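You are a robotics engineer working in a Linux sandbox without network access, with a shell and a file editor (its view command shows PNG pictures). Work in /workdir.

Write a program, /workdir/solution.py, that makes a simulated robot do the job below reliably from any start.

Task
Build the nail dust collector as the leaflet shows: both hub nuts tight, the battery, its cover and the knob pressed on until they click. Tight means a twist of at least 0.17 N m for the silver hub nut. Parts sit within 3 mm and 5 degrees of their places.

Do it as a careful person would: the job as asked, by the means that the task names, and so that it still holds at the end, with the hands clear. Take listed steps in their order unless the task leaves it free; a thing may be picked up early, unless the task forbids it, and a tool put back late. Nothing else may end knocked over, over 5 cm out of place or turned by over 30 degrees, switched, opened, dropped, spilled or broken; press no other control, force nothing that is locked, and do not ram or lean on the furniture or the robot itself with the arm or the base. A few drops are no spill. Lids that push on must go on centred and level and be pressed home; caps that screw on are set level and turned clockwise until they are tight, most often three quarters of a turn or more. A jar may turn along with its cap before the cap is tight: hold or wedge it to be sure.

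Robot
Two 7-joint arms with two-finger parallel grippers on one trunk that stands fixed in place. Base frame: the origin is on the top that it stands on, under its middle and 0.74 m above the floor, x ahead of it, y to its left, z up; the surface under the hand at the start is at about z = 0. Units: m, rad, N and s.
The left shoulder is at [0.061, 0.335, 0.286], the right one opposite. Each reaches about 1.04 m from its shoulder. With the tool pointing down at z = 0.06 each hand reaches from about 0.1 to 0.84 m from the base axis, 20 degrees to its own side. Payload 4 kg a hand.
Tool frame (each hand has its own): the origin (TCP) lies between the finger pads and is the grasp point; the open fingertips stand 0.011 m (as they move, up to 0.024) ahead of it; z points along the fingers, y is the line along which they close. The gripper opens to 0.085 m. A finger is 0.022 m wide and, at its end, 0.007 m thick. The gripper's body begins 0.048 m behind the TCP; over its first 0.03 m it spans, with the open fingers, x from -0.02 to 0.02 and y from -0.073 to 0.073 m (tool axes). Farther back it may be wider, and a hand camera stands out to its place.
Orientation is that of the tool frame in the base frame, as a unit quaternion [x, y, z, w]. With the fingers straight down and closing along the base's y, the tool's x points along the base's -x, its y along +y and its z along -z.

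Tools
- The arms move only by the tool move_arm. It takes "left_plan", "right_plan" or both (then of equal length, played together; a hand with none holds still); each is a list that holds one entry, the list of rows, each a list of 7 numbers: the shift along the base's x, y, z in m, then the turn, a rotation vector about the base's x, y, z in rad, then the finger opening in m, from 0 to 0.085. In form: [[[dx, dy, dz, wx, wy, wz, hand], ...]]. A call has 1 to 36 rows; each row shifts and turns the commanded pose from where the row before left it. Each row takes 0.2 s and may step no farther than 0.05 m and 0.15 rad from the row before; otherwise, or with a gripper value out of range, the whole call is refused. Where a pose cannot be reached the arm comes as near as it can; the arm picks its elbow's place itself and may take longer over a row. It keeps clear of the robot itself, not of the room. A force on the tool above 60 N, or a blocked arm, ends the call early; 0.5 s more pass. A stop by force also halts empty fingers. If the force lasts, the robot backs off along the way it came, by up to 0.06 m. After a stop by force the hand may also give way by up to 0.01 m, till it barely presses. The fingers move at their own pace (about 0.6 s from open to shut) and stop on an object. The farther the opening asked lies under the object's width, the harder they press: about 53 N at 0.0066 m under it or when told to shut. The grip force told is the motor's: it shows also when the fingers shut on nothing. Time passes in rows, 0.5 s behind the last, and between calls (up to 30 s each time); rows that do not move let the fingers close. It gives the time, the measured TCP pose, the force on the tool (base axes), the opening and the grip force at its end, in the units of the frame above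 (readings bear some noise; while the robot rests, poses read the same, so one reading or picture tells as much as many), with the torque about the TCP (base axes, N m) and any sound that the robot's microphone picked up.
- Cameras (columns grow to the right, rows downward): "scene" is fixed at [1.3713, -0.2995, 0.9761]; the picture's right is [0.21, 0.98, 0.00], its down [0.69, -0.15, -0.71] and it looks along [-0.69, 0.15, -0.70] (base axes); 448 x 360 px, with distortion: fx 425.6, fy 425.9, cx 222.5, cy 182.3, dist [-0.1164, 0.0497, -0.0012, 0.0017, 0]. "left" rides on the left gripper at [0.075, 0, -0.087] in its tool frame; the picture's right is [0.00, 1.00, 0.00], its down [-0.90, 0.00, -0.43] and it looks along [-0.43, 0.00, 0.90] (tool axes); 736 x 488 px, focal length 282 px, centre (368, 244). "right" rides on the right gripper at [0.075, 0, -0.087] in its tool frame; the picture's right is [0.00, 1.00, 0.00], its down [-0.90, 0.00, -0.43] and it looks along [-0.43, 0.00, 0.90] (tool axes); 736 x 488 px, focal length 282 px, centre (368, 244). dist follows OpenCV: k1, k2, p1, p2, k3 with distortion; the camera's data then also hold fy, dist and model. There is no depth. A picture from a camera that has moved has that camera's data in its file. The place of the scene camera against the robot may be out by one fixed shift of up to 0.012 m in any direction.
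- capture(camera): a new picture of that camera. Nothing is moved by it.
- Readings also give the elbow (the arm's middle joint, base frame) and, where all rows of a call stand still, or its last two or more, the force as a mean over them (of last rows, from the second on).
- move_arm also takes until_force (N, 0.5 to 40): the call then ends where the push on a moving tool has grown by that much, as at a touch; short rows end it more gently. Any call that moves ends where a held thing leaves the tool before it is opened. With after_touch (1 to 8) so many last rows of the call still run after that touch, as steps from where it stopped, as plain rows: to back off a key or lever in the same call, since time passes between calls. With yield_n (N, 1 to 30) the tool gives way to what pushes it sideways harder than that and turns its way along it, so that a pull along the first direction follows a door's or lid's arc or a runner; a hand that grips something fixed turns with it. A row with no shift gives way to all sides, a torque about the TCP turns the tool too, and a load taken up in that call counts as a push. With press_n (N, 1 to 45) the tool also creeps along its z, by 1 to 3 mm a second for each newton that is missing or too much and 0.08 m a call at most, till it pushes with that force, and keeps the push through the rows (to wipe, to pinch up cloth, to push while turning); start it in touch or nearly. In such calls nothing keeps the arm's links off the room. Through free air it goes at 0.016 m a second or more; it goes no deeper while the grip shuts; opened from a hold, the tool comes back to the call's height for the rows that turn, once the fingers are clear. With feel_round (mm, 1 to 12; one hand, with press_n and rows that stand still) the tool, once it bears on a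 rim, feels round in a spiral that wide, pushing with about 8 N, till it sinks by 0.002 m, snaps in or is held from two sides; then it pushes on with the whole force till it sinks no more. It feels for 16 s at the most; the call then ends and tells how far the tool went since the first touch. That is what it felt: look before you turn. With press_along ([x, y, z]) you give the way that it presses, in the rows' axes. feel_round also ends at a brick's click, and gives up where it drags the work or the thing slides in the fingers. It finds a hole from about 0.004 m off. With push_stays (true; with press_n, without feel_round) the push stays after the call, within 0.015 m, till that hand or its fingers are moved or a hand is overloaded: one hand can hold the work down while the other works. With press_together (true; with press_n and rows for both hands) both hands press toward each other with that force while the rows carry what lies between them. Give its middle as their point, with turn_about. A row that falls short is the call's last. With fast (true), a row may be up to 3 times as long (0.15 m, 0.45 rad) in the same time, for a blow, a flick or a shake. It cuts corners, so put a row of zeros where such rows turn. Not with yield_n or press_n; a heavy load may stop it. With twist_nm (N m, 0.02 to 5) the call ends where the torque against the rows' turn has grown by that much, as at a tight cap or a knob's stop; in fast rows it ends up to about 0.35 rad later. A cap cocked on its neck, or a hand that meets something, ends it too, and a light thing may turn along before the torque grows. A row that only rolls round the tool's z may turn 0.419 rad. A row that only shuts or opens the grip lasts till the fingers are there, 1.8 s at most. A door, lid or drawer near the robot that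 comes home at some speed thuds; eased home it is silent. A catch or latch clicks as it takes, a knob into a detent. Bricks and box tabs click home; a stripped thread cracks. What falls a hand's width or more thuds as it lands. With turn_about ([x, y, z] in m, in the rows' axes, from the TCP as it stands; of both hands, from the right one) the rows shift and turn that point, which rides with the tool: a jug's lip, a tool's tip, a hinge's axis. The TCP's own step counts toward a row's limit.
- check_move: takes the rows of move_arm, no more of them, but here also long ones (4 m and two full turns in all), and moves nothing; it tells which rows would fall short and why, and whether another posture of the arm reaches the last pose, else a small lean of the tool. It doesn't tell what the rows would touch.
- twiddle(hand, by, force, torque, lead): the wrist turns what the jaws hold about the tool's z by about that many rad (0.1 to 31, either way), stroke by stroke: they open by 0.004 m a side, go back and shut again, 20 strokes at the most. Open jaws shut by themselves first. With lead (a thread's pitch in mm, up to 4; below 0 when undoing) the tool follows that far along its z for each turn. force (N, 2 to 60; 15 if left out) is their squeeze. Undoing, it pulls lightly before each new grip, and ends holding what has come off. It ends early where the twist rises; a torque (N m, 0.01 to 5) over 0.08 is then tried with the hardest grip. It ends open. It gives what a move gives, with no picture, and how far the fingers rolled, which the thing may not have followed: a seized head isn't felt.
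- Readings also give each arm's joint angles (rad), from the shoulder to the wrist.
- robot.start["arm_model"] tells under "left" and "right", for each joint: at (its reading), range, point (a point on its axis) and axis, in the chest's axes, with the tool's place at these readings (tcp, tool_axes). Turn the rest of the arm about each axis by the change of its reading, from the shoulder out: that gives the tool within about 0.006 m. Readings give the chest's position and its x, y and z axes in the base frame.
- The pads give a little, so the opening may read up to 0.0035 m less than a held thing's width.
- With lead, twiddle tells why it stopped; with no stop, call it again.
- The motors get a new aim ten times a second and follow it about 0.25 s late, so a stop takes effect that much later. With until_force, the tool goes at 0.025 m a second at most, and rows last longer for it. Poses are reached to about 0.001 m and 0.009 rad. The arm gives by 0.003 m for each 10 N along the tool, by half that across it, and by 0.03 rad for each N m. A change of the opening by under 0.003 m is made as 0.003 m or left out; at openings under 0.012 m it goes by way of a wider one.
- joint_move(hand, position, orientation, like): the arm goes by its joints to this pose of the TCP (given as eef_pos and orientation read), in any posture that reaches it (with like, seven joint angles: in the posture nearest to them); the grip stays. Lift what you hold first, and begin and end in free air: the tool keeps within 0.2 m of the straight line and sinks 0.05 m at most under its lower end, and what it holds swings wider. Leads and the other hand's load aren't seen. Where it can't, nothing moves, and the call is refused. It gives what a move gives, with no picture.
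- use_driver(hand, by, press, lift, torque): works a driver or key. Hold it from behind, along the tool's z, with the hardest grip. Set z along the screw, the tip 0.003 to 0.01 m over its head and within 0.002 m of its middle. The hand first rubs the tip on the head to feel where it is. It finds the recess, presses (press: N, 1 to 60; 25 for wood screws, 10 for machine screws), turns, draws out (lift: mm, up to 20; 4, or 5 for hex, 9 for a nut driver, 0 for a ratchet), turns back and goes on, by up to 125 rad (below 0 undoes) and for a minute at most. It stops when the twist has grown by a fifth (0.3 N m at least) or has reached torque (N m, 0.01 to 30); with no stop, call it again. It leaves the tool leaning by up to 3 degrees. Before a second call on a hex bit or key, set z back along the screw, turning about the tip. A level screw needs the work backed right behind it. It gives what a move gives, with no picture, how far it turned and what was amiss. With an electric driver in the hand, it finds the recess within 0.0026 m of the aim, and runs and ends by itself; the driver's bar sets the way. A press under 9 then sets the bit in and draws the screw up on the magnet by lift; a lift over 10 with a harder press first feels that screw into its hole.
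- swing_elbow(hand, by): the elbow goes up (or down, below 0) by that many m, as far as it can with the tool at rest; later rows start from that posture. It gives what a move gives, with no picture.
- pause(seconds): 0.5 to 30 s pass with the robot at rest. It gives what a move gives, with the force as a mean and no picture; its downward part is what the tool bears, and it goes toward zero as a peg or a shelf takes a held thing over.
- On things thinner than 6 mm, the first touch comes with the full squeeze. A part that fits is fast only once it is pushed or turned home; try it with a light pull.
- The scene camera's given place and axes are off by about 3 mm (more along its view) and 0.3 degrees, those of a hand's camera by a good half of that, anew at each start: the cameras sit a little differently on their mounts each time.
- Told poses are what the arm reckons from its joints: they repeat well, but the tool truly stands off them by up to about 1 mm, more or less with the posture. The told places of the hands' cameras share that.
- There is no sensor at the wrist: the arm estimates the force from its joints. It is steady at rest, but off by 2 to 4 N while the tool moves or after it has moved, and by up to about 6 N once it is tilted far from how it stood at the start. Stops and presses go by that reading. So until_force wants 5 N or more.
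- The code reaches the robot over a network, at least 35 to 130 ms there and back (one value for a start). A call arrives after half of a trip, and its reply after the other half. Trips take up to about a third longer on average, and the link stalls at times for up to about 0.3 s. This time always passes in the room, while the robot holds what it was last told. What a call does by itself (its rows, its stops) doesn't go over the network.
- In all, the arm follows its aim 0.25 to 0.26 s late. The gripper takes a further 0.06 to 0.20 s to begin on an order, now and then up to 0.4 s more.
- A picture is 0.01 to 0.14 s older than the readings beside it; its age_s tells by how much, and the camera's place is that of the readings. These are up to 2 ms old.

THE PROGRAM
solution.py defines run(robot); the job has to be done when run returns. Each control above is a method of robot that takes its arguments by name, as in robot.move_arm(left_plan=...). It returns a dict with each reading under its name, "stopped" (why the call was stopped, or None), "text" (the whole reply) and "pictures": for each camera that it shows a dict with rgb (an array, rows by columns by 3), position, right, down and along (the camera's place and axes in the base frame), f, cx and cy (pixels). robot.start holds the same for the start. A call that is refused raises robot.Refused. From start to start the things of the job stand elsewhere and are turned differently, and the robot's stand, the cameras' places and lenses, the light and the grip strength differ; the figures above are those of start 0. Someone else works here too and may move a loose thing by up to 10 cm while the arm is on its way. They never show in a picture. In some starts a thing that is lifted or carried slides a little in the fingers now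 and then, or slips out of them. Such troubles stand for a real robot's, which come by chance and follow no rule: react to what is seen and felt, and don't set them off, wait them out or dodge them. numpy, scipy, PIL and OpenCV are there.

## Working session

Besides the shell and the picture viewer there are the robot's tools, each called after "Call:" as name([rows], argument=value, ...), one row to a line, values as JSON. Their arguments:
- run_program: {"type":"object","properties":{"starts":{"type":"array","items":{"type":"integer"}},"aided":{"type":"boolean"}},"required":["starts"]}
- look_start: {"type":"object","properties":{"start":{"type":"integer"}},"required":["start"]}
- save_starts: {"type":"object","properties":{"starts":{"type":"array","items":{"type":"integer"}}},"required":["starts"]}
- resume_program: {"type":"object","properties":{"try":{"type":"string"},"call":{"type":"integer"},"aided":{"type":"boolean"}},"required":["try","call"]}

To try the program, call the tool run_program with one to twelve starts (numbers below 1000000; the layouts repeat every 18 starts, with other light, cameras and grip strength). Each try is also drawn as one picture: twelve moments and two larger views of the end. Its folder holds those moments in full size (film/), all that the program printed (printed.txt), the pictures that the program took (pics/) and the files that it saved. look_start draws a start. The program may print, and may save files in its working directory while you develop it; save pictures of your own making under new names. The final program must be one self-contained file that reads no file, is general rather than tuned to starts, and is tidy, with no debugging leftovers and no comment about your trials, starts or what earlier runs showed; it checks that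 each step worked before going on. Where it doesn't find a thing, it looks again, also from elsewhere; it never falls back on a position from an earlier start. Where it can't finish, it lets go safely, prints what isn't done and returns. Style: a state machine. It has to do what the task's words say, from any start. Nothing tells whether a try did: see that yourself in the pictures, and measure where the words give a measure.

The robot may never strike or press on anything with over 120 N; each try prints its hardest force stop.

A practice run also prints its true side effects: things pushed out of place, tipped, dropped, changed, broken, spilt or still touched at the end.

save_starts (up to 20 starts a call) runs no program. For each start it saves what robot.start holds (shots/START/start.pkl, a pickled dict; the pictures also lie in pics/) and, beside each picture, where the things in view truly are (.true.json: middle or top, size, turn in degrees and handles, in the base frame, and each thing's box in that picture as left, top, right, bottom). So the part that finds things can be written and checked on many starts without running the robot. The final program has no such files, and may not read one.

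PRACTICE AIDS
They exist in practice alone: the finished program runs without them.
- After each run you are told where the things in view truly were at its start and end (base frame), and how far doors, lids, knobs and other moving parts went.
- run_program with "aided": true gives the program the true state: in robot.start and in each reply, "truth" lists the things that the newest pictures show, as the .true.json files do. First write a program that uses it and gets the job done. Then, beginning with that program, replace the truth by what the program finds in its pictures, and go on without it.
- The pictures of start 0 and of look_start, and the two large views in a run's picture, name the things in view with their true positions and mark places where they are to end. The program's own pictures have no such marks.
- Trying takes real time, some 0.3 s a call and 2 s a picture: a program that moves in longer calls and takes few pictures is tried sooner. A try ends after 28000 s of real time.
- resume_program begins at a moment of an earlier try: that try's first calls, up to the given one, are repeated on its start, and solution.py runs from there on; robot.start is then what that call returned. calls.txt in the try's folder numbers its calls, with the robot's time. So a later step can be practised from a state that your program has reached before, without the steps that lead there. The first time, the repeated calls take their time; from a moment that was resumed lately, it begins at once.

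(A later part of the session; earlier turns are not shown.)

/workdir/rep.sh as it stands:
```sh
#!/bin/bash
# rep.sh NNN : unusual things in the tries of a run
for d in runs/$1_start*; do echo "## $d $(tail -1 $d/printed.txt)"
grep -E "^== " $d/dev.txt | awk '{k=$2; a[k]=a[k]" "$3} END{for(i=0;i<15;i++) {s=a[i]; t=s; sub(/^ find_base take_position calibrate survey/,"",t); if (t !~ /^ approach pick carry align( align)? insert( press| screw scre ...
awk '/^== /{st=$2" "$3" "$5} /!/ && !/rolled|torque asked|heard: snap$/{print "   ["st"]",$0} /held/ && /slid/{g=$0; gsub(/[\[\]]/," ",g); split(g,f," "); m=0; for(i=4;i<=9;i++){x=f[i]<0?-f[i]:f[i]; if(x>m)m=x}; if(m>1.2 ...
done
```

Call:
run_program(starts=[3,5,6,7,8,9,10,11,12,13,14,15])

```text
start 3: the program ran to its end; ended at 948 s after 407 calls; force stops 1, the hardest at 60 N; side effects: none; picture: runs/014_start3/film.png
truly, at the start (base frame, m): dust collector base middle [0.57, 0.118, 0.029], turned 180.0 degrees; fan motor middle [0.385, 0.295, 0.037], turned -174.0 degrees; fan impeller middle [0.4, 0.195, 0.018], turned 180.0 degrees; pleated dust filter middle [0.4, 0.075, 0.021], turned 180.0 degrees; fan motor middle [0.319, 0.28, 0.037], turned 154.0 degrees; fan impeller middle [0.295, 0.195, 0.018], turned -160.0 degrees; pleated dust filter middle [0.292, 0.075, 0.021], turned 180.0 degrees; fan shroud middle [0.794, 0.068, 0.046], turned 180.0 degrees; steel grille middle [0.792, 0.284, 0.018], turned 180.0 degrees; wrist rest middle [0.792, 0.179, 0.048], turned 180.0 degrees; silver hub nut middle [0.669, 0.251, 0.014], turned 75.0 degrees; silver hub nut middle [0.58, 0.255, 0.014], turned 180.0 degrees; orange battery pack middle [0.625, 0.31, 0.02], turned 180.0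 degrees; battery cover middle [0.51, 0.31, 0.015], turned 180.0 degrees; speed knob middle [0.472, 0.257, 0.016], turned -174.0 degrees; dust collector leaflet middle [0.501, -0.146, 0.133], turned -175.0 degrees
truly, at the end (base frame, m): dust collector base middle [0.57, 0.118, 0.029], turned 180.0 degrees; pleated dust filter middle [0.616, 0.112, 0.095], turned 180.0 degrees; fan motor middle [0.526, 0.113, 0.049], turned -179.0 degrees; fan impeller middle [0.526, 0.113, 0.056], turned -161.0 degrees; pleated dust filter middle [0.292, 0.075, 0.021], turned 180.0 degrees; fan shroud middle [0.571, 0.112, 0.072], turned 180.0 degrees; steel grille middle [0.792, 0.284, 0.018], turned 180.0 degrees; wrist rest middle [0.792, 0.179, 0.048], turned 180.0 degrees; silver hub nut middle [0.526, 0.113, 0.072], turned 62.0 degrees; battery cover middle [0.611, 0.19, 0.041], turned 180.0 degrees; speed knob middle [0.511, 0.19, 0.042], turned -174.0 degrees; dust collector board middle [0.57, 0.18, 0.004], turned 180.0 degrees; dust collector leaflet middle [0.501, -0.146, 0.133], turned -175.0 degrees
stopped: the filter doesn't sit in its place
not done: filter, filter, grille, wrist rest
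done 10 real 1454

start 5: the program ran to its end; ended at 1109 s after 532 calls; force stops 0; side effects: none; picture: runs/014_start5/film.png
truly, at the start (base frame, m): dust collector base middle [0.487, -0.116, 0.029], turned 134.0 degrees; fan motor middle [0.486, 0.14, 0.037], turned 140.0 degrees; fan impeller middle [0.424, 0.06, 0.018], turned 134.0 degrees; pleated dust filter middle [0.338, -0.024, 0.021], turned 134.0 degrees; fan motor middle [0.43, 0.197, 0.037], turned 125.0 degrees; fan impeller middle [0.323, 0.16, 0.018], turned 36.0 degrees; pleated dust filter middle [0.263, 0.054, 0.021], turned 134.0 degrees; fan shroud middle [0.607, -0.312, 0.046], turned 134.0 degrees; steel grille middle [0.761, -0.16, 0.018], turned 134.0 degrees; wrist rest middle [0.686, -0.233, 0.048], turned 134.0 degrees; silver hub nut middle [0.635, -0.071, 0.014], turned 134.0 degrees; silver hub nut middle [0.593, -0.028, 0.014], turned 134.0 degrees; orange battery pack middle [0.664, -0.022, 0.02], turned 134.0 degrees; battery cover middle [0.584, 0.061, 0.015], turned 134.0 degrees; speed knob middle [0.539, 0.025, 0.016], turned 134.0 degrees; dust collector leaflet middle [0.373, -0.345, 0.133], turned 138.0 degrees
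truly, at the end (base frame, m): dust collector base middle [0.488, -0.116, 0.029], turned 134.0 degrees; fan motor middle [0.515, -0.151, 0.049], turned 135.0 degrees; fan impeller middle [0.515, -0.152, 0.056], turned 136.0 degrees; pleated dust filter middle [0.516, -0.151, 0.095], turned 134.0 degrees; fan motor middle [0.453, -0.087, 0.049], turned 134.0 degrees; fan impeller middle [0.453, -0.087, 0.056], turned 42.0 degrees; pleated dust filter middle [0.454, -0.087, 0.095], turned 134.0 degrees; fan shroud middle [0.485, -0.119, 0.072], turned 134.0 degrees; steel grille middle [0.484, -0.119, 0.113], turned 134.0 degrees; wrist rest middle [0.433, -0.169, 0.074], turned 134.0 degrees; silver hub nut middle [0.453, -0.087, 0.072], turned 119.0 degrees; silver hub nut middle [0.515, -0.151, 0.072], turned 117.0 degrees; orange battery pack middle [0.567, -0.095, 0.032], turned 134.0 degrees; battery cover middle [0.567, -0.095, 0.041], turned 134.0 degrees; speed knob middle [0.498, -0.023, 0.042], turned 134.0 degrees; dust collector leaflet middle [0.373, -0.345, 0.133], turned 138.0 degrees
the impeller slipped out
the filter slipped out
the dust collector is built
done 14 real 1606

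start 6: the program ran to its end; ended at 295 s after 151 calls; force stops 0; side effects: none; picture: runs/014_start6/film.png
truly, at the start (base frame, m): dust collector base middle [0.567, 0.112, 0.029], turned -180.0 degrees; fan motor middle [0.381, 0.289, 0.037], turned -174.0 degrees; fan impeller middle [0.397, 0.189, 0.018], turned -180.0 degrees; pleated dust filter middle [0.397, 0.069, 0.021], turned -180.0 degrees; fan motor middle [0.228, 0.291, 0.033], turned -63.0 degrees; fan impeller middle [0.263, 0.171, 0.018], turned 106.0 degrees; pleated dust filter middle [0.289, 0.069, 0.021], turned -180.0 degrees; fan shroud middle [0.791, 0.063, 0.046], turned -180.0 degrees; steel grille middle [0.788, 0.279, 0.018], turned -180.0 degrees; wrist rest middle [0.789, 0.174, 0.048], turned -180.0 degrees; silver hub nut middle [0.637, 0.25, 0.014], turned -180.0 degrees; silver hub nut middle [0.593, 0.255, 0.014], turned -15.0 degrees; orange battery pack middle [0.621, 0.305, 0.02], turned -180.0 degrees; battery cover middle [0.506, 0.304, 0.015], turned -180.0 degrees; speed knob middle [0.483, 0.241, 0.016], turned 134.0 degrees; dust collector board middle [0.567, 0.174, 0.004], turned -180.0 degrees
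truly, at the end (base frame, m): dust collector base middle [0.567, 0.112, 0.029], turned -180.0 degrees; fan motor middle [0.612, 0.108, 0.049], turned -180.0 degrees; fan impeller middle [0.397, 0.189, 0.018], turned -180.0 degrees; pleated dust filter middle [0.397, 0.069, 0.021], turned -180.0 degrees; fan motor middle [0.228, 0.291, 0.033], turned -63.0 degrees; fan impeller middle [0.263, 0.171, 0.018], turned 106.0 degrees; pleated dust filter middle [0.289, 0.069, 0.021], turned -180.0 degrees; fan shroud middle [0.791, 0.063, 0.046], turned -180.0 degrees; steel grille middle [0.789, 0.279, 0.018], turned -180.0 degrees; wrist rest middle [0.789, 0.174, 0.048], turned -180.0 degrees; silver hub nut middle [0.637, 0.25, 0.014], turned -180.0 degrees; silver hub nut middle [0.593, 0.255, 0.014], turned -15.0 degrees; orange battery pack middle [0.621, 0.305, 0.02], turned -180.0 degrees; battery cover middle [0.506, 0.304, 0.015], turned -180.0 degrees; speed knob middle [0.483, 0.241, 0.016], turned 134.0 degrees; dust collector board middle [0.567, 0.174, 0.004], turned -180.0 degrees
stopped: the motor is nowhere to be seen
not done: motor, impeller, impeller, hub nut, hub nut, battery, knob, battery cover, shroud, filter, filter, grille, wrist rest
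done 1 real 350

start 7: the program ran to its end; ended at 456 s after 280 calls; force stops 0; side effects: none; picture: runs/014_start7/film.png
truly, at the start (base frame, m): dust collector base middle [0.487, -0.115, 0.029], turned 136.0 degrees; fan motor middle [0.477, 0.141, 0.037], turned 142.0 degrees; fan impeller middle [0.418, 0.059, 0.018], turned 136.0 degrees; pleated dust filter middle [0.335, -0.028, 0.021], turned 136.0 degrees; fan motor middle [0.421, 0.178, 0.037], turned 39.0 degrees; fan impeller middle [0.288, 0.163, 0.016], turned -42.0 degrees; pleated dust filter middle [0.257, 0.047, 0.021], turned 136.0 degrees; fan shroud middle [0.614, -0.306, 0.046], turned 136.0 degrees; steel grille middle [0.762, -0.149, 0.018], turned 136.0 degrees; wrist rest middle [0.689, -0.225, 0.048], turned 136.0 degrees; silver hub nut middle [0.632, -0.065, 0.014], turned 136.0 degrees; silver hub nut middle [0.589, -0.023, 0.014], turned 136.0 degrees; orange battery pack middle [0.66, -0.015, 0.02], turned 136.0 degrees; battery cover middle [0.577, 0.065, 0.015], turned 136.0 degrees; speed knob middle [0.552, 0.01, 0.016], turned -18.0 degrees; dust collector leaflet middle [0.276, -0.29, 0.133], turned 137.0 degrees
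truly, at the end (base frame, m): dust collector base middle [0.487, -0.115, 0.029], turned 136.0 degrees; fan motor middle [0.516, -0.149, 0.049], turned 136.0 degrees; fan impeller middle [0.517, -0.149, 0.056], turned 137.0 degrees; pleated dust filter middle [0.335, -0.028, 0.021], turned 136.0 degrees; fan motor middle [0.452, -0.087, 0.049], turned 46.0 degrees; fan impeller middle [0.288, 0.163, 0.016], turned -42.0 degrees; pleated dust filter middle [0.257, 0.047, 0.021], turned 136.0 degrees; fan shroud middle [0.614, -0.306, 0.046], turned 136.0 degrees; steel grille middle [0.762, -0.149, 0.018], turned 136.0 degrees; wrist rest middle [0.689, -0.225, 0.048], turned 136.0 degrees; silver hub nut middle [0.632, -0.065, 0.014], turned 136.0 degrees; silver hub nut middle [0.589, -0.023, 0.014], turned 136.0 degrees; orange battery pack middle [0.66, -0.015, 0.02], turned 136.0 degrees; battery cover middle [0.577, 0.065, 0.015], turned 136.0 degrees; speed knob middle [0.552, 0.01, 0.016], turned -18.0 degrees; dust collector board middle [0.53, -0.07, 0.004], turned 136.0 degrees
the motor slipped out
stopped: the impeller is nowhere to be seen
not done: impeller, hub nut, hub nut, battery, knob, battery cover, shroud, filter, filter, grille, wrist rest
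done 3 real 487

start 8: the program ran to its end; ended at 1176 s after 551 calls; force stops 0; side effects: none; picture: runs/014_start8/film.png
truly, at the start (base frame, m): dust collector base middle [0.501, -0.109, 0.029], turned 135.0 degrees; fan motor middle [0.497, 0.147, 0.037], turned 141.0 degrees; fan impeller middle [0.436, 0.066, 0.018], turned 135.0 degrees; pleated dust filter middle [0.351, -0.018, 0.021], turned 135.0 degrees; fan motor middle [0.413, 0.211, 0.037], turned 145.0 degrees; fan impeller middle [0.363, 0.141, 0.018], turned 155.0 degrees; pleated dust filter middle [0.275, 0.059, 0.021], turned 135.0 degrees; fan shroud middle [0.623, -0.303, 0.046], turned 135.0 degrees; steel grille middle [0.775, -0.15, 0.018], turned 135.0 degrees; wrist rest middle [0.7, -0.224, 0.048], turned 135.0 degrees; silver hub nut middle [0.648, -0.062, 0.014], turned 135.0 degrees; silver hub nut middle [0.591, -0.006, 0.014], turned 78.0 degrees; orange battery pack middle [0.676, -0.013, 0.02], turned 135.0 degrees; battery cover middle [0.596, 0.069, 0.015], turned 135.0 degrees; speed knob middle [0.552, 0.033, 0.016], turned 135.0 degrees; dust collector leaflet middle [0.234, -0.229, 0.133], turned 133.0 degrees
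truly, at the end (base frame, m): dust collector base middle [0.501, -0.108, 0.029], turned 135.0 degrees; fan motor middle [0.529, -0.144, 0.049], turned 136.0 degrees; fan impeller middle [0.529, -0.143, 0.056], turned 137.0 degrees; pleated dust filter middle [0.529, -0.143, 0.095], turned 134.0 degrees; fan motor middle [0.467, -0.08, 0.049], turned 135.0 degrees; fan impeller middle [0.466, -0.081, 0.056], turned 154.0 degrees; pleated dust filter middle [0.468, -0.08, 0.095], turned 134.0 degrees; fan shroud middle [0.498, -0.112, 0.072], turned 135.0 degrees; steel grille middle [0.499, -0.112, 0.113], turned 135.0 degrees; wrist rest middle [0.447, -0.162, 0.074], turned 135.0 degrees; silver hub nut middle [0.529, -0.144, 0.072], turned 67.0 degrees; orange battery pack middle [0.581, -0.086, 0.032], turned 135.0 degrees; battery cover middle [0.581, -0.086, 0.041], turned 135.0 degrees; speed knob middle [0.51, -0.015, 0.042], turned 135.0 degrees; dust collector leaflet middle [0.234, -0.229, 0.133], turned 133.0 degrees; dust collector board middle [0.545, -0.065, 0.004], turned 135.0 degrees
the dust collector is built
done 14 real 1730

start 9: the program ran to its end; ended at 324 s after 204 calls; force stops 0; side effects: none; picture: runs/014_start9/film.png
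truly, at the start (base frame, m): dust collector base middle [0.383, -0.075, 0.029], turned 136.0 degrees; fan motor middle [0.373, 0.181, 0.037], turned 142.0 degrees; fan impeller middle [0.315, 0.098, 0.018], turned 136.0 degrees; pleated dust filter middle [0.231, 0.012, 0.021], turned 136.0 degrees; fan motor middle [0.316, 0.236, 0.037], turned 127.0 degrees; fan impeller middle [0.193, 0.199, 0.018], turned -77.0 degrees; pleated dust filter middle [0.153, 0.087, 0.021], turned 136.0 degrees; fan shroud middle [0.51, -0.267, 0.046], turned 136.0 degrees; steel grille middle [0.658, -0.11, 0.018], turned 136.0 degrees; wrist rest middle [0.586, -0.185, 0.048], turned 136.0 degrees; silver hub nut middle [0.529, -0.025, 0.014], turned 136.0 degrees; silver hub nut middle [0.486, 0.017, 0.014], turned 136.0 degrees; orange battery pack middle [0.556, 0.025, 0.02], turned 136.0 degrees; battery cover middle [0.474, 0.105, 0.015], turned 136.0 degrees; speed knob middle [0.43, 0.067, 0.016], turned 136.0 degrees; dust collector leaflet middle [0.3, -0.324, 0.133], turned 136.0 degrees
truly, at the end (base frame, m): dust collector base middle [0.383, -0.075, 0.029], turned 136.0 degrees; fan motor middle [0.412, -0.109, 0.049], turned 136.0 degrees; fan impeller middle [0.412, -0.109, 0.056], turned 136.0 degrees; pleated dust filter middle [0.231, 0.012, 0.021], turned 136.0 degrees; fan motor middle [0.348, -0.048, 0.049], turned 136.0 degrees; fan impeller middle [0.193, 0.199, 0.018], turned -77.0 degrees; pleated dust filter middle [0.153, 0.087, 0.021], turned 136.0 degrees; fan shroud middle [0.51, -0.267, 0.046], turned 136.0 degrees; steel grille middle [0.658, -0.11, 0.018], turned 136.0 degrees; wrist rest middle [0.586, -0.185, 0.048], turned 136.0 degrees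; silver hub nut middle [0.529, -0.025, 0.014], turned 136.0 degrees; silver hub nut middle [0.486, 0.017, 0.014], turned 136.0 degrees; orange battery pack middle [0.556, 0.025, 0.02], turned 136.0 degrees; battery cover middle [0.474, 0.105, 0.015], turned 136.0 degrees; speed knob middle [0.43, 0.067, 0.016], turned 136.0 degrees; dust collector board middle [0.426, -0.03, 0.004], turned 136.0 degrees
stopped: the impeller is nowhere to be seen
not done: impeller, hub nut, hub nut, battery, knob, battery cover, shroud, filter, filter, grille, wrist rest
done 3 real 389

start 10: the program ran to its end; ended at 270 s after 208 calls; force stops 0; side effects: none; picture: runs/014_start10/film.png
truly, at the start (base frame, m): dust collector base middle [0.485, -0.121, 0.029], turned 136.0 degrees; fan motor middle [0.477, 0.135, 0.037], turned 142.0 degrees; fan impeller middle [0.418, 0.053, 0.018], turned 136.0 degrees; pleated dust filter middle [0.334, -0.033, 0.021], turned 136.0 degrees; fan motor middle [0.42, 0.191, 0.037], turned 127.0 degrees; fan impeller middle [0.339, 0.168, 0.018], turned -44.0 degrees; pleated dust filter middle [0.257, 0.043, 0.021], turned 136.0 degrees; fan shroud middle [0.61, -0.314, 0.046], turned 136.0 degrees; steel grille middle [0.76, -0.158, 0.018], turned 136.0 degrees; wrist rest middle [0.687, -0.233, 0.048], turned 136.0 degrees; silver hub nut middle [0.651, -0.098, 0.014], turned 15.0 degrees; silver hub nut middle [0.566, -0.009, 0.014], turned -5.0 degrees; orange battery pack middle [0.659, -0.023, 0.02], turned 136.0 degrees; battery cover middle [0.577, 0.058, 0.015], turned 136.0 degrees; speed knob middle [0.502, 0.04, 0.016], turned 105.0 degrees; dust collector leaflet middle [0.293, -0.303, 0.133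], turned 127.0 degrees
truly, at the end (base frame, m): dust collector base middle [0.485, -0.121, 0.029], turned 136.0 degrees; fan motor middle [0.477, 0.135, 0.037], turned 142.0 degrees; fan impeller middle [0.418, 0.053, 0.018], turned 136.0 degrees; pleated dust filter middle [0.334, -0.033, 0.021], turned 136.0 degrees; fan motor middle [0.42, 0.191, 0.037], turned 127.0 degrees; fan impeller middle [0.339, 0.168, 0.018], turned -44.0 degrees; pleated dust filter middle [0.257, 0.043, 0.021], turned 136.0 degrees; fan shroud middle [0.61, -0.314, 0.046], turned 136.0 degrees; steel grille middle [0.76, -0.158, 0.018], turned 136.0 degrees; wrist rest middle [0.687, -0.233, 0.048], turned 136.0 degrees; silver hub nut middle [0.651, -0.098, 0.014], turned 15.0 degrees; silver hub nut middle [0.566, -0.009, 0.014], turned -5.0 degrees; orange battery pack middle [0.659, -0.023, 0.02], turned 136.0 degrees; battery cover middle [0.577, 0.058, 0.015], turned 136.0 degrees; speed knob middle [0.502, 0.04, 0.016], turned 105.0 degrees; dust collector board middle [0.529, -0.077, 0.004], turned 136.0 degrees
stopped: too many tries to find base
not done: motor, motor, impeller, impeller, hub nut, hub nut, battery, knob, battery cover, shroud, filter, filter, grille, wrist rest
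done 0 real 241

start 11: the program ran to its end; ended at 1017 s after 493 calls; force stops 0; side effects: none; picture: runs/014_start11/film.png
truly, at the start (base frame, m): dust collector base middle [0.487, -0.107, 0.029], turned 135.0 degrees; fan motor middle [0.481, 0.149, 0.037], turned 141.0 degrees; fan impeller middle [0.421, 0.067, 0.018], turned 135.0 degrees; pleated dust filter middle [0.336, -0.018, 0.021], turned 135.0 degrees; fan motor middle [0.434, 0.201, 0.037], turned 81.0 degrees; fan impeller middle [0.346, 0.168, 0.018], turned -158.0 degrees; pleated dust filter middle [0.259, 0.059, 0.021], turned 135.0 degrees; fan shroud middle [0.61, -0.301, 0.046], turned 135.0 degrees; steel grille middle [0.761, -0.147, 0.018], turned 135.0 degrees; wrist rest middle [0.687, -0.221, 0.048], turned 135.0 degrees; silver hub nut middle [0.633, -0.06, 0.014], turned 135.0 degrees; silver hub nut middle [0.59, -0.018, 0.014], turned 135.0 degrees; orange battery pack middle [0.661, -0.01, 0.02], turned 135.0 degrees; battery cover middle [0.58, 0.071, 0.015], turned 135.0 degrees; speed knob middle [0.536, 0.034, 0.016], turned 135.0 degrees; dust collector leaflet middle [0.3, -0.254, 0.133], turned 134.0 degrees
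truly, at the end (base frame, m): dust collector base middle [0.487, -0.107, 0.029], turned 135.0 degrees; fan motor middle [0.515, -0.142, 0.049], turned 137.0 degrees; fan impeller middle [0.514, -0.142, 0.056], turned 139.0 degrees; pleated dust filter middle [0.515, -0.143, 0.095], turned 135.0 degrees; fan motor middle [0.452, -0.079, 0.049], turned 46.0 degrees; fan impeller middle [0.452, -0.079, 0.056], turned -159.0 degrees; pleated dust filter middle [0.452, -0.079, 0.095], turned 135.0 degrees; fan shroud middle [0.483, -0.111, 0.072], turned 135.0 degrees; steel grille middle [0.483, -0.111, 0.113], turned 135.0 degrees; wrist rest middle [0.433, -0.161, 0.074], turned 135.0 degrees; silver hub nut middle [0.452, -0.079, 0.072], turned 122.0 degrees; silver hub nut middle [0.515, -0.142, 0.072], turned 120.0 degrees; orange battery pack middle [0.566, -0.085, 0.032], turned 135.0 degrees; battery cover middle [0.566, -0.085, 0.041], turned 135.0 degrees; speed knob middle [0.495, -0.014, 0.042], turned 135.0 degrees; dust collector leaflet middle [0.3, -0.254, 0.133], turned 134.0 degrees
the dust collector is built
done 14 real 1499

start 12: the program ran to its end; ended at 1099 s after 528 calls; force stops 0; side effects: none; picture: runs/014_start12/film.png
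truly, at the start (base frame, m): dust collector base middle [0.498, -0.12, 0.029], turned 135.0 degrees; fan motor middle [0.493, 0.136, 0.037], turned 141.0 degrees; fan impeller middle [0.433, 0.055, 0.018], turned 135.0 degrees; pleated dust filter middle [0.348, -0.03, 0.021], turned 135.0 degrees; fan motor middle [0.436, 0.193, 0.037], turned 126.0 degrees; fan impeller middle [0.327, 0.154, 0.018], turned 19.0 degrees; pleated dust filter middle [0.271, 0.047, 0.021], turned 135.0 degrees; fan shroud middle [0.621, -0.314, 0.046], turned 135.0 degrees; steel grille middle [0.772, -0.16, 0.018], turned 135.0 degrees; wrist rest middle [0.698, -0.234, 0.048], turned 135.0 degrees; silver hub nut middle [0.645, -0.072, 0.014], turned 135.0 degrees; silver hub nut middle [0.602, -0.03, 0.014], turned 135.0 degrees; orange battery pack middle [0.673, -0.023, 0.02], turned 135.0 degrees; battery cover middle [0.592, 0.058, 0.015], turned 135.0 degrees; speed knob middle [0.548, 0.022, 0.016], turned 135.0 degrees; dust collector leaflet middle [0.28, -0.25, 0.133], turned 142.0 degrees
truly, at the end (base frame, m): dust collector base middle [0.499, -0.119, 0.029], turned 135.0 degrees; fan motor middle [0.526, -0.154, 0.049], turned 135.0 degrees; fan impeller middle [0.527, -0.154, 0.056], turned 139.0 degrees; pleated dust filter middle [0.527, -0.155, 0.095], turned 135.0 degrees; fan motor middle [0.464, -0.091, 0.049], turned 135.0 degrees; fan impeller middle [0.463, -0.092, 0.056], turned 18.0 degrees; pleated dust filter middle [0.465, -0.091, 0.095], turned 135.0 degrees; fan shroud middle [0.495, -0.123, 0.072], turned 135.0 degrees; steel grille middle [0.495, -0.123, 0.113], turned 135.0 degrees; wrist rest middle [0.444, -0.173, 0.074], turned 135.0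 degrees; silver hub nut middle [0.464, -0.091, 0.072], turned 117.0 degrees; silver hub nut middle [0.526, -0.154, 0.072], turned 119.0 degrees; orange battery pack middle [0.578, -0.097, 0.032], turned 135.0 degrees; battery cover middle [0.578, -0.097, 0.041], turned 135.0 degrees; speed knob middle [0.507, -0.026, 0.042], turned 135.0 degrees; dust collector leaflet middle [0.28, -0.25, 0.133], turned 142.0 degrees
the impeller slipped out
the filter slipped out
the dust collector is built
done 14 real 1616

start 13: the program ran to its end; ended at 1187 s after 552 calls; force stops 0; side effects: none; picture: runs/014_start13/film.png
truly, at the start (base frame, m): dust collector base middle [0.575, 0.118, 0.029], turned -178.0 degrees; fan motor middle [0.383, 0.287, 0.037], turned -172.0 degrees; fan impeller middle [0.402, 0.188, 0.018], turned -178.0 degrees; pleated dust filter middle [0.407, 0.068, 0.021], turned -178.0 degrees; fan motor middle [0.278, 0.274, 0.037], turned -46.0 degrees; fan impeller middle [0.25, 0.195, 0.018], turned 178.0 degrees; pleated dust filter middle [0.299, 0.064, 0.021], turned -178.0 degrees; fan shroud middle [0.801, 0.076, 0.046], turned -178.0 degrees; steel grille middle [0.791, 0.292, 0.018], turned -178.0 degrees; wrist rest middle [0.795, 0.187, 0.048], turned -178.0 degrees; silver hub nut middle [0.64, 0.257, 0.014], turned -178.0 degrees; silver hub nut middle [0.58, 0.255, 0.014], turned -178.0 degrees; orange battery pack middle [0.623, 0.312, 0.02], turned -178.0 degrees; battery cover middle [0.508, 0.307, 0.015], turned -178.0 degrees; speed knob middle [0.505, 0.25, 0.016], turned -178.0 degrees; dust collector leaflet middle [0.555, -0.168, 0.133], turned -171.0 degrees
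truly, at the end (base frame, m): dust collector base middle [0.576, 0.117, 0.029], turned -178.0 degrees; pleated dust filter middle [0.622, 0.114, 0.095], turned -178.0 degrees; pleated dust filter middle [0.533, 0.111, 0.095], turned -178.0 degrees; fan shroud middle [0.576, 0.113, 0.072], turned -178.0 degrees; steel grille middle [0.576, 0.113, 0.113], turned -178.0 degrees; wrist rest middle [0.795, 0.187, 0.048], turned -178.0 degrees; battery cover middle [0.613, 0.191, 0.041], turned -178.0 degrees; speed knob middle [0.513, 0.187, 0.042], turned -177.0 degrees; dust collector board middle [0.573, 0.179, 0.004], turned -178.0 degrees; dust collector leaflet middle [0.555, -0.168, 0.133], turned -171.0 degrees
stopped: the wrist rest is nowhere to be seen
not done: wrist rest
done 13 real 1661

start 14: the program ran to its end; ended at 1067 s after 505 calls; force stops 0; side effects: none; picture: runs/014_start14/film.png
truly, at the start (base frame, m): dust collector base middle [0.515, -0.117, 0.029], turned 1.0 degrees; fan motor middle [0.702, -0.292, 0.037], turned 7.0 degrees; fan impeller middle [0.686, -0.192, 0.018], turned 1.0 degrees; pleated dust filter middle [0.684, -0.072, 0.021], turned 1.0 degrees; fan motor middle [0.818, -0.294, 0.037], turned 126.0 degrees; fan impeller middle [0.802, -0.166, 0.018], turned 87.0 degrees; pleated dust filter middle [0.792, -0.07, 0.021], turned 1.0 degrees; fan shroud middle [0.29, -0.07, 0.046], turned 1.0 degrees; steel grille middle [0.295, -0.286, 0.018], turned 1.0 degrees; wrist rest middle [0.293, -0.181, 0.048], turned 1.0 degrees; silver hub nut middle [0.446, -0.255, 0.014], turned 1.0 degrees; silver hub nut middle [0.506, -0.254, 0.014], turned 1.0 degrees; orange battery pack middle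 [0.462, -0.309, 0.02], turned 1.0 degrees; battery cover middle [0.577, -0.308, 0.015], turned 1.0 degrees; speed knob middle [0.581, -0.251, 0.016], turned 1.0 degrees; dust collector leaflet middle [0.52, 0.165, 0.133], turned -8.0 degrees
truly, at the end (base frame, m): dust collector base middle [0.515, -0.117, 0.029], turned 1.0 degrees; fan motor middle [0.47, -0.112, 0.049], turned 1.0 degrees; fan impeller middle [0.471, -0.112, 0.056], turned 0.0 degrees; pleated dust filter middle [0.471, -0.111, 0.095], turned 1.0 degrees; fan motor middle [0.56, -0.111, 0.049], turned 91.0 degrees; fan impeller middle [0.56, -0.111, 0.056], turned 89.0 degrees; pleated dust filter middle [0.559, -0.11, 0.095], turned 1.0 degrees; fan shroud middle [0.515, -0.111, 0.072], turned 1.0 degrees; steel grille middle [0.514, -0.112, 0.113], turned 1.0 degrees; wrist rest middle [0.514, -0.04, 0.074], turned 1.0 degrees; silver hub nut middle [0.56, -0.111, 0.072], turned -19.0 degrees; silver hub nut middle [0.47, -0.112, 0.072], turned -15.0 degrees; orange battery pack middle [0.476, -0.189, 0.032], turned 1.0 degrees; battery cover middle [0.476, -0.189, 0.041], turned 1.0 degrees; speed knob middle [0.576, -0.188, 0.042], turned 0.0 degrees; dust collector leaflet middle [0.52, 0.165, 0.133], turned -8.0 degrees
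the dust collector is built
done 14 real 1552

start 15: the program ran to its end; ended at 1103 s after 510 calls; force stops 0; side effects: none; picture: runs/014_start15/film.png
truly, at the start (base frame, m): dust collector base middle [0.503, -0.114, 0.029], turned 136.0 degrees; fan motor middle [0.495, 0.142, 0.037], turned 142.0 degrees; fan impeller middle [0.435, 0.06, 0.018], turned 136.0 degrees; pleated dust filter middle [0.351, -0.026, 0.021], turned 136.0 degrees; fan motor middle [0.397, 0.238, 0.037], turned 1.0 degrees; fan impeller middle [0.36, 0.134, 0.018], turned 156.0 degrees; pleated dust filter middle [0.274, 0.05, 0.021], turned 136.0 degrees; fan shroud middle [0.628, -0.306, 0.046], turned 136.0 degrees; steel grille middle [0.778, -0.151, 0.018], turned 136.0 degrees; wrist rest middle [0.704, -0.226, 0.048], turned 136.0 degrees; silver hub nut middle [0.649, -0.065, 0.014], turned 136.0 degrees; silver hub nut middle [0.579, -0.011, 0.014], turned 148.0 degrees; orange battery pack middle [0.676, -0.015, 0.02], turned 136.0 degrees; battery cover middle [0.594, 0.065, 0.015], turned 136.0 degrees; speed knob middle [0.525, 0.05, 0.016], turned -26.0 degrees; dust collector leaflet middle [0.289, -0.288, 0.133], turned 125.0 degrees
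truly, at the end (base frame, m): dust collector base middle [0.503, -0.114, 0.029], turned 136.0 degrees; fan motor middle [0.531, -0.148, 0.049], turned 137.0 degrees; fan impeller middle [0.532, -0.148, 0.056], turned 135.0 degrees; pleated dust filter middle [0.532, -0.149, 0.095], turned 136.0 degrees; fan motor middle [0.468, -0.086, 0.049], turned 46.0 degrees; fan impeller middle [0.468, -0.087, 0.056], turned 154.0 degrees; pleated dust filter middle [0.469, -0.086, 0.095], turned 135.0 degrees; fan shroud middle [0.5, -0.117, 0.072], turned 136.0 degrees; steel grille middle [0.5, -0.117, 0.113], turned 136.0 degrees; wrist rest middle [0.45, -0.168, 0.074], turned 136.0 degrees; silver hub nut middle [0.468, -0.086, 0.072], turned 120.0 degrees; silver hub nut middle [0.531, -0.148, 0.072], turned 130.0 degrees; orange battery pack middle [0.582, -0.09, 0.032], turned 136.0 degrees; battery cover middle [0.582, -0.09, 0.041], turned 136.0 degrees; speed knob middle [0.511, -0.02, 0.042], turned -27.0 degrees; dust collector leaflet middle [0.289, -0.288, 0.133], turned 125.0 degrees
the hub nut slipped out
the dust collector is built
done 14 real 1660
```

```bash
cd /workdir && ./rep.sh 014
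```

```text
## runs/014_start10 done 0 real 241
   0  find_base take_position calibrate find_base take_position calibrate find_base take_position calibrate find_base take_position calibrate find_base take_position calibrate find_base take_position calibrate find_base take_position calibrate find_base take_position calibrate find_base take_position calibrate find_base take_position calibrate find_base take_position calibrate find_base take_position calibrate
## runs/014_start11 done 14 real 1499
 [6 align 249] held 0.95 slid [ 0.24 -0.05 2.54] [-0.03 -0.56 0.17]
 [10 align 394] held 0.9 slid [ 0.07 -0.05 2.99] [ 0.02 -0.44 -0.08]
## runs/014_start12 done 14 real 1616
   2  approach pick carry recover survey approach pick carry align insert inspect
   5  approach pick carry align insert screw screw screw screw screw inspect
   11  approach pick carry recover survey approach pick carry align insert inspect
 [2 carry 99] ! 101 stopped in row 1 (right hand): the held thing left the tool; the commanded pose is now the measured one
 [2 pick 112] fit impeller 0.46 [-0.48 -0.22 -0. -6.46 0. ]
 [11 carry 431] ! 433 heard: thud
 [11 carry 431] ! 433 stopped in row 6 (right hand): the held thing left the tool; the commanded pose is now the measured one
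## runs/014_start13 done 13 real 1661
   4  approach pick carry align insert screw screw screw screw screw inspect
   8  approach pick approach approach pick carry align insert press inspect
   13  approach survey
 [0 calibrate 6] fit base 0.79 [-3.43 1.54 -0. 0.07 0. ]
 [0 inspect 93] fit motor 0.48 [ 0.35 0.12 -0. -0.29 0. ]
 [4 approach 168] fit hub nut 0.53 [-0.26 0.64 -0. -9.08 0. ]
 [8 pick 358] fit battery cover 0.18 [ 0.11 0.44 -0. -0.4 0. ]
 [8 approach 367] fit battery cover 0.17 [-0.3 0.45 -0. 0.82 0. ]
 [11 inspect 472] fit filter 0.53 [ 0.78 -1.68 -0. -0.02 0. ]
## runs/014_start14 done 14 real 1552
   1  approach survey approach pick carry align insert inspect
   4  approach survey approach pick carry align insert screw screw screw screw inspect
## runs/014_start15 done 14 real 1660
   5  approach pick carry recover survey approach pick carry align insert screw screw screw screw screw inspect
 [5 carry 194] ! 195 stopped in row 6 (right hand): the held thing left the tool; the commanded pose is now the measured one
 [9 align 386] held 0.83 slid [-0.01 -0.01 5.92] [0.08 0.06 0.05]
 [13 align 484] held 0.63 slid [-0.06 0.07 5.16] [ 0.02 -0.26 0.32]
## runs/014_start3 done 10 real 1454
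 [0 inspect 62] fit motor 0.53 [ 0.12 0.23 -0. -0.05 0. ]
 [6 press 251] ! 269 stops so far: 1, the hardest at 60 N
 [6 press 251] ! 269 stopped in row 3 (left hand): the force on the tool passed its limit at 60 N (the readings are from after the stop); the commande
 [6 press 251] ! 270 stops so far: 1, the hardest at 60 N
 [6 press 251] ! 271 stops so far: 1, the hardest at 60 N
 [6 press 251] ! 272 stops so far: 1, the hardest at 60 N
 [6 press 251] ! 273 stops so far: 1, the hardest at 60 N
 [6 press 251] ! 274 stops so far: 1, the hardest at 60 N
 [6 inspect 274] ! 275 stops so far: 1, the hardest at 60 N
 [6 inspect 274] ! 276 stops so far: 1, the hardest at 60 N
 [6 inspect 274] ! 277 stops so far: 1, the hardest at 60 N
 [6 inspect 274] ! 278 stops so far: 1, the hardest at 60 N
 [7 approach 279] ! 280 stops so far: 1, the hardest at 60 N
 [7 approach 279] ! 281 stops so far: 1, the hardest at 60 N
 [7 approach 279] ! 282 stops so far: 1, the hardest at 60 N
 [7 approach 279] ! 283 stops so far: 1, the hardest at 60 N
 [7 pick 284] ! 285 stops so far: 1, the hardest at 60 N
 [7 pick 284] ! 286 stops so far: 1, the hardest at 60 N
 [7 pick 284] ! 287 stops so far: 1, the hardest at 60 N
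 [7 pick 284] ! 288 stops so far: 1, the hardest at 60 N
 [7 carry 289] ! 290 stops so far: 1, the hardest at 60 N
 [7 carry 289] ! 291 stops so far: 1, the hardest at 60 N
 [7 align 291] ! 292 stops so far: 1, the hardest at 60 N
 [7 insert 293] ! 294 stops so far: 1, the hardest at 60 N
 [7 insert 293] ! 295 stops so far: 1, the hardest at 60 N
 [7 insert 293] ! 296 stops so far: 1, the hardest at 60 N
 [7 insert 293] ! 297 stops so far: 1, the hardest at 60 N
 [7 insert 293] ! 298 stops so far: 1, the hardest at 60 N
 [7 press 298] ! 299 stops so far: 1, the hardest at 60 N
 [7 press 298] ! 300 stops so far: 1, the hardest at 60 N
 [7 press 298] ! 301 stops so far: 1, the hardest at 60 N
 [7 press 298] ! 302 stops so far: 1, the hardest at 60 N
 [7 press 298] ! 303 stops so far: 1, the hardest at 60 N
 [7 press 298] ! 304 stops so far: 1, the hardest at 60 N
 [7 press 298] ! 305 stops so far: 1, the hardest at 60 N
 [7 press 298] ! 306 stops so far: 1, the hardest at 60 N
 [7 press 298] ! 307 stops so far: 1, the hardest at 60 N
 [7 press 298] ! 308 stops so far: 1, the hardest at 60 N
 [7 press 298] ! 309 stops so far: 1, the hardest at 60 N
 [7 press 298] ! 310 stops so far: 1, the hardest at 60 N
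 [7 press 298] ! 311 stops so far: 1, the hardest at 60 N
 [7 press 298] ! 312 stops so far: 1, the hardest at 60 N
 [7 press 298] ! 313 stops so far: 1, the hardest at 60 N
 [7 inspect 313] ! 314 stops so far: 1, the hardest at 60 N
 [7 inspect 313] ! 315 stops so far: 1, the hardest at 60 N
 [7 inspect 313] ! 316 stops so far: 1, the hardest at 60 N
 [7 inspect 313] ! 317 stops so far: 1, the hardest at 60 N
 [8 approach 318] ! 319 stops so far: 1, the hardest at 60 N
 [8 approach 318] ! 320 stops so far: 1, the hardest at 60 N
 [8 approach 318] ! 321 stops so far: 1, the hardest at 60 N
 [8 approach 318] ! 322 stops so far: 1, the hardest at 60 N
 [8 pick 323] ! 324 stops so far: 1, the hardest at 60 N
 [8 pick 323] ! 325 stops so far: 1, the hardest at 60 N
 [8 pick 323] ! 326 stops so far: 1, the hardest at 60 N
 [8 pick 323] ! 327 stops so far: 1, the hardest at 60 N
 [8 carry 328] ! 329 stops so far: 1, the hardest at 60 N
 [8 carry 328] ! 330 stops so far: 1, the hardest at 60 N
 [8 align 330] ! 331 stops so far: 1, the hardest at 60 N
 [8 insert 332] ! 333 stops so far: 1, the hardest at 60 N
 [8 insert 332] ! 334 stops so far: 1, the hardest at 60 N
 [8 insert 332] ! 335 stops so far: 1, the hardest at 60 N
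 [8 insert 332] ! 336 stops so far: 1, the hardest at 60 N
 [8 insert 332] ! 337 stops so far: 1, the hardest at 60 N
 [8 insert 332] ! 338 stops so far: 1, the hardest at 60 N
 [8 press 338] ! 339 stops so far: 1, the hardest at 60 N
 [8 press 338] ! 340 stops so far: 1, the hardest at 60 N
 [8 press 338] ! 341 stops so far: 1, the hardest at 60 N
 [8 press 338] ! 342 stops so far: 1, the hardest at 60 N
 [8 press 338] ! 343 stops so far: 1, the hardest at 60 N
 [8 press 338] ! 344 stops so far: 1, the hardest at 60 N
 [8 press 338] ! 345 stops so far: 1, the hardest at 60 N
 [8 press 338] ! 346 stops so far: 1, the hardest at 60 N
 [8 press 338] ! 347 stops so far: 1, the hardest at 60 N
 [8 press 338] ! 348 stops so far: 1, the hardest at 60 N
 [8 press 338] ! 349 stops so far: 1, the hardest at 60 N
 [8 press 338] ! 350 stops so far: 1, the hardest at 60 N
 [8 press 338] ! 351 stops so far: 1, the hardest at 60 N
 [8 press 338] ! 352 stops so far: 1, the hardest at 60 N
 [8 press 338] ! 353 stops so far: 1, the hardest at 60 N
 [8 press 338] ! 354 stops so far: 1, the hardest at 60 N
 [8 press 338] ! 355 stops so far: 1, the hardest at 60 N
 [8 inspect 355] ! 356 stops so far: 1, the hardest at 60 N
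 [8 inspect 355] ! 357 stops so far: 1, the hardest at 60 N
 [8 inspect 355] ! 358 stops so far: 1, the hardest at 60 N
 [8 inspect 355] ! 359 stops so far: 1, the hardest at 60 N
 [9 approach 360] ! 361 stops so far: 1, the hardest at 60 N
 [9 approach 360] ! 362 stops so far: 1, the hardest at 60 N
 [9 approach 360] ! 363 stops so far: 1, the hardest at 60 N
 [9 pick 364] ! 365 stops so far: 1, the hardest at 60 N
 [9 pick 364] ! 366 stops so far: 1, the hardest at 60 N
 [9 pick 364] ! 367 stops so far: 1, the hardest at 60 N
 [9 pick 364] ! 368 stops so far: 1, the hardest at 60 N
 [9 carry 369] ! 370 stops so far: 1, the hardest at 60 N
 [9 carry 369] ! 371 stops so far: 1, the hardest at 60 N
 [9 align 371] ! 372 stops so far: 1, the hardest at 60 N
 [9 align 371] ! 374 stops so far: 1, the hardest at 60 N
 [9 align 371] ! 375 stops so far: 1, the hardest at 60 N
 [9 align 375] ! 376 stops so far: 1, the hardest at 60 N
 [9 insert 377] ! 378 stops so far: 1, the hardest at 60 N
 [9 insert 377] ! 379 stops so far: 1, the hardest at 60 N
 [9 insert 377] ! 380 stops so far: 1, the hardest at 60 N
 [9 insert 377] ! 381 stops so far: 1, the hardest at 60 N
 [9 inspect 381] ! 382 stops so far: 1, the hardest at 60 N
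 [9 inspect 381] ! 383 stops so far: 1, the hardest at 60 N
 [10 approach 384] ! 385 stops so far: 1, the hardest at 60 N
 [10 approach 384] ! 386 stops so far: 1, the hardest at 60 N
 [10 approach 384] ! 387 stops so far: 1, the hardest at 60 N
 [10 pick 388] ! 389 stops so far: 1, the hardest at 60 N
 [10 pick 388] ! 390 stops so far: 1, the hardest at 60 N
 [10 pick 388] ! 391 stops so far: 1, the hardest at 60 N
 [10 pick 388] ! 392 stops so far: 1, the hardest at 60 N
 [10 carry 393] ! 394 stops so far: 1, the hardest at 60 N
 [10 carry 393] ! 395 stops so far: 1, the hardest at 60 N
 [10 align 395] ! 396 stops so far: 1, the hardest at 60 N
 [10 insert 397] ! 398 stops so far: 1, the hardest at 60 N
 [10 insert 397] ! 399 stops so far: 1, the hardest at 60 N
 [10 insert 397] ! 400 stops so far: 1, the hardest at 60 N
 [10 insert 397] ! 401 stops so far: 1, the hardest at 60 N
 [10 insert 397] ! 402 stops so far: 1, the hardest at 60 N
 [10 inspect 402] ! 403 stops so far: 1, the hardest at 60 N
 [10 inspect 402] ! 404 stops so far: 1, the hardest at 60 N
 [10 inspect 402] fit filter 0.66 [-1.13 2.32 -0. 0.01 0. ]
 [10 inspect 402] ! 406 stops so far: 1, the hardest at 60 N
 [10 inspect 402] ! 407 stops so far: 1, the hardest at 60 N
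## runs/014_start5 done 14 real 1606
   3  approach pick carry recover survey approach pick carry align insert inspect
   10  approach pick carry recover survey approach pick carry align insert inspect
 [3 carry 124] ! 125 stopped in row 6 (right hand): the held thing left the tool; the commanded pose is now the measured one
 [10 carry 420] ! 421 stopped in row 5 (right hand): the held thing left the tool; the commanded pose is now the measured one
## runs/014_start6 done 1 real 350
   1  approach survey
 [0 calibrate 6] fit base 0.82 [ 2.56 0.28 0. -0.07 0.01]
## runs/014_start7 done 3 real 487
   0  find_base take_position calibrate survey approach pick carry recover survey approach pick carry align align insert inspect
   2  approach pick approach pick carry align insert inspect
   3  approach survey
 [0 carry 77] ! 79 stopped in row 4 (right hand): the held thing left the tool; the commanded pose is now the measured one
 [2 pick 191] fit impeller 0.38 [-0.25 -0.32 0. 6.49 0. ]
## runs/014_start8 done 14 real 1730
   5  approach pick carry align insert screw screw screw screw screw inspect
   6  approach pick carry align insert press press press inspect
   12  approach survey approach survey approach survey approach pick carry align insert inspect
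 [13 align 527] held 0.58 slid [-0.02 -0.04 -0.18] [ 0. 0.22 -0.06]
## runs/014_start9 done 3 real 389
   3  approach survey
 [0 calibrate 6] fit base 0.84 [ 1.86 -2.78 -0. -0.02 0. ]
```

```bash
cd /workdir && head -24 runs/014_start10/dev.txt | cut -c1-170; echo; grep -E "detect (motor)" runs/014_start6/dev.txt | cut -c1-170; echo; grep -E "detect (impe)" runs/014_start7/dev.txt | cut -c1-170; echo; grep -E "detect (impe)" runs/014_start9/dev.txt | cut -c1-170; echo; grep -E "wrist" runs/014_start13/dev.txt | grep -v twist | cut -c1-170
```

```text
== 0 find_base call 0 t 0 real 0
    detect base 0.008 0.4 s [(0.69, 484, -119, 135), (0.5, 485, -118, -44)]
    detect base 0.008 0.4 s [(0.49, 483, -126, 136), (0.38, 482, -126, -44)]
== 0 take_position call 0 t 0 real 1
== 0 calibrate call 6 t 20.8 real 10
    look 8
    detect base 0.008 0.3 s [(0.51, 487, -120, 135), (0.38, 485, -122, -135)]
== 0 find_base call 8 t 21.8 real 13
    look 16
    look 18
    detect base 0.008 1.2 s [(0.79, 485, -121, 136), (0.48, 485, -121, -44), (0.43, 485, -118, 46), (0.41, 319, -308, 127)]
    detect base 0.008 0.4 s [(0.63, 486, -121, 136), (0.42, 486, -121, -44)]
== 0 take_position call 18 t 32.6 real 22
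== 0 calibrate call 24 t 42.9 real 28
    look 26
    detect base 0.008 0.3 s [(0.5, 487, -120, 136), (0.39, 485, -122, -134), (0.38, 485, -122, 46)]
== 0 find_base call 26 t 43.9 real 29
    look 34
    look 36
    detect base 0.008 3.9 s [(0.79, 485, -121, 136), (0.49, 485, -121, -44), (0.43, 485, -118, 46), (0.41, 485, -118, -134)]
    detect base 0.008 0.9 s [(0.62, 486, -120, 136), (0.41, 486, -120, -44), (0.37, 484, -122, -134), (0.36, 484, -122, 46)]
== 0 take_position call 36 t 54.7 real 43
== 0 calibrate call 42 t 65.1 real 50
    look 44

    detect motor 0.008 8.8 s [(0.77, 381, 290, 6), (0.77, 381, 290, 6), (0.46, 232, 291, 29), (0.46, 229, 291, 28)]
    detect motor 0.008 5.4 s [(0.36, 233, 291, 33), (0.3, 233, 293, 29), (0.27, 245, 299, 24), (0.25, 220, 532, 41)]
    detect motor 0.034 7.6 s [(0.28, 387, 300, 5), (0.26, 350, 58, 0), (0.25, 222, 495, 41), (0.24, 241, 512, 38)]
    detect motor 0.0 6.2 s [(0.42, 227, 290, 31), (0.37, 227, 289, 27), (0.25, 240, 295, 24), (0.25, 239, 296, 19)]
    detect motor 0.008000191615184456 0.2 s [(0.64, 381, 289, 6)]
    detect motor 0.008 1.2 s [(0.49, 233, 291, 27), (0.45, 233, 291, 30), (0.37, 245, 296, 10), (0.3, 213, 484, 46)]
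    detect motor 0.034 1.0 s [(0.5, 419, 93, 1), (0.42, 250, 295, 26), (0.32, 262, 299, 22), (0.26, 201, 420, 44)]
    detect motor 0.0 1.1 s [(0.52, 227, 292, 25), (0.47, 227, 290, 31), (0.41, 240, 290, 36), (0.4, 239, 295, 15)]
    detect motor 0.008 3.1 s [(0.46, 231, 291, 28), (0.46, 229, 291, 29), (0.29, 238, 279, 44), (0.2, 766, 54, 0)]
    detect motor 0.034 3.5 s [(0.36, 288, 69, 2), (0.32, 444, 73, 0), (0.3, 446, 72, -2), (0.28, 374, 83, 1)]
    detect motor 0.0 2.8 s [(0.5, 226, 294, 27), (0.5, 226, 296, 27)]
    detect motor 0.008 5.3 s [(0.38, 777, -72, 1), (0.36, 233, 291, 34), (0.35, 234, 293, 29), (0.25, 220, 533, 43)]
    detect motor 0.034 5.3 s [(0.3, 349, 59, 0), (0.24, 221, 494, 41), (0.24, 241, 511, 34), (0.19, 606, 567, 18)]
    detect motor 0.0 5.3 s [(0.42, 780, -79, -3), (0.39, 226, 290, 31), (0.38, 227, 289, 26), (0.28, 204, 552, 18)]

    detect impeller 0.008 4.2 s [(0.79, 419, 60, 7), (0.79, 418, 60, 1), (0.79, 418, 60, -2), (0.79, 418, 60, 0)]
    detect impeller 0.008 0.3 s [(0.51, 286, 166, -2), (0.48, 290, 162, 6)]
    detect impeller 0.034 0.6 s []
    detect impeller 0.0 0.3 s [(0.48, 288, 163, 6), (0.47, 289, 161, -2)]
    detect impeller 0.008 0.2 s [(0.5, 289, 165, 2)]
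    detect impeller 0.034 0.2 s []
    detect impeller 0.0 0.1 s [(0.52, 281, 168, 1)]
    detect impeller 0.008 0.2 s [(0.52, 288, 164, 1)]
    detect impeller 0.034 0.3 s []
    detect impeller 0.0 0.2 s [(0.54, 284, 167, 13), (0.43, 289, 163, -5)]
    detect impeller 0.008 0.4 s [(0.53, 287, 165, -8), (0.53, 287, 165, 2)]
    detect impeller 0.034 0.4 s []
    detect impeller 0.0 0.4 s [(0.41, 289, 162, -9), (0.36, 289, 163, 6)]
    detect impeller 0.00800000958089795 0.1 s [(0.74, 418, 60, 1)]
    detect impeller 0.008000015229160148 0.1 s [(0.73, 418, 60, 5)]
    detect impeller 0.008 0.1 s [(0.54, 288, 164, 3), (0.54, 287, 165, -2)]
    detect impeller 0.034 0.1 s []
    detect impeller 0.0 0.1 s [(0.51, 283, 166, 5), (0.5, 282, 168, -10)]
    detect impeller 0.008 0.2 s [(0.53, 288, 165, 5)]
    detect impeller 0.034 0.2 s []
    detect impeller 0.0 0.2 s [(0.53, 283, 167, 2), (0.53, 285, 166, 0)]
    detect impeller 0.008 0.3 s [(0.52, 286, 165, -7), (0.23, 289, 163, 5)]
    detect impeller 0.034 0.3 s []
    detect impeller 0.0 0.4 s [(0.49, 286, 164, -3), (0.46, 288, 163, 6)]

    detect impeller 0.008 5.1 s [(0.83, 315, 98, 4), (0.83, 315, 99, -4), (0.83, 314, 99, 1), (0.83, 315, 98, -2)]
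    detect impeller 0.008 1.5 s [(0.54, 192, 200, -1), (0.45, 195, 197, 1)]
    detect impeller 0.034 1.7 s [(0.26, 223, 204, 5), (0.25, 333, 108, -7)]
    detect impeller 0.0 1.4 s [(0.48, 194, 197, -9)]
    detect impeller 0.008000001895390144 0.1 s [(0.74, 315, 98, 0)]
    detect impeller 0.008 0.1 s [(0.52, 192, 200, 4)]
    detect impeller 0.034 0.3 s []
    detect impeller 0.0 0.1 s [(0.52, 186, 203, 2)]
    detect impeller 0.008 0.4 s []
    detect impeller 0.034 0.6 s []
    detect impeller 0.0 0.4 s [(0.53, 188, 202, -2), (0.44, 195, 198, -5)]
    detect impeller 0.008 1.4 s [(0.55, 192, 201, -4), (0.44, 195, 197, 5)]
    detect impeller 0.034 1.6 s [(0.31, 216, 210, -2), (0.26, 223, 204, 3)]
    detect impeller 0.0 1.5 s [(0.36, 194, 197, 5), (0.3, 196, 193, -3)]

    detect wrist rest 0.008 2.8 s [(0.58, 795, 187, 2), (0.58, 795, 188, 2), (0.42, 834, 189, 2), (0.42, 835, 189, 2)]
    detect wrist rest 0.008 1.7 s [(0.57, 794, 187, 2), (0.57, 794, 187, 2), (0.48, 758, 186, 2), (0.41, 835, 189, 2)]
    detect wrist rest 0.034 1.5 s [(0.37, 789, 197, 2)]
    detect wrist rest 0.0 1.7 s [(0.34, 796, 188, 3), (0.25, 796, 184, 2)]
    detect wrist rest 0.008 0.6 s [(0.54, 796, 188, 2), (0.54, 795, 188, 2), (0.41, 834, 189, 2)]
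    detect wrist rest 0.034 0.6 s []
    detect wrist rest 0.0 0.6 s [(0.35, 798, 182, 2), (0.25, 793, 186, 2)]
    detect wrist rest 0.008 1.3 s [(0.54, 794, 188, 2), (0.54, 795, 187, 2), (0.5, 795, 188, 2), (0.43, 761, 186, 2)]
    detect wrist rest 0.034 0.9 s []
    detect wrist rest 0.0 1.2 s [(0.52, 797, 186, 2), (0.52, 798, 189, 2), (0.37, 759, 185, 2)]
    detect wrist rest 0.008 2.0 s [(0.56, 794, 187, 2), (0.55, 794, 187, 2), (0.55, 795, 189, 3), (0.55, 794, 187, 3)]
    detect wrist rest 0.034 1.6 s []
    detect wrist rest 0.0 2.1 s [(0.34, 796, 188, 3), (0.34, 765, 183, 2), (0.29, 799, 179, 2), (0.26, 796, 185, 2)]
stopped: the wrist rest is nowhere to be seen
not done: wrist rest
```

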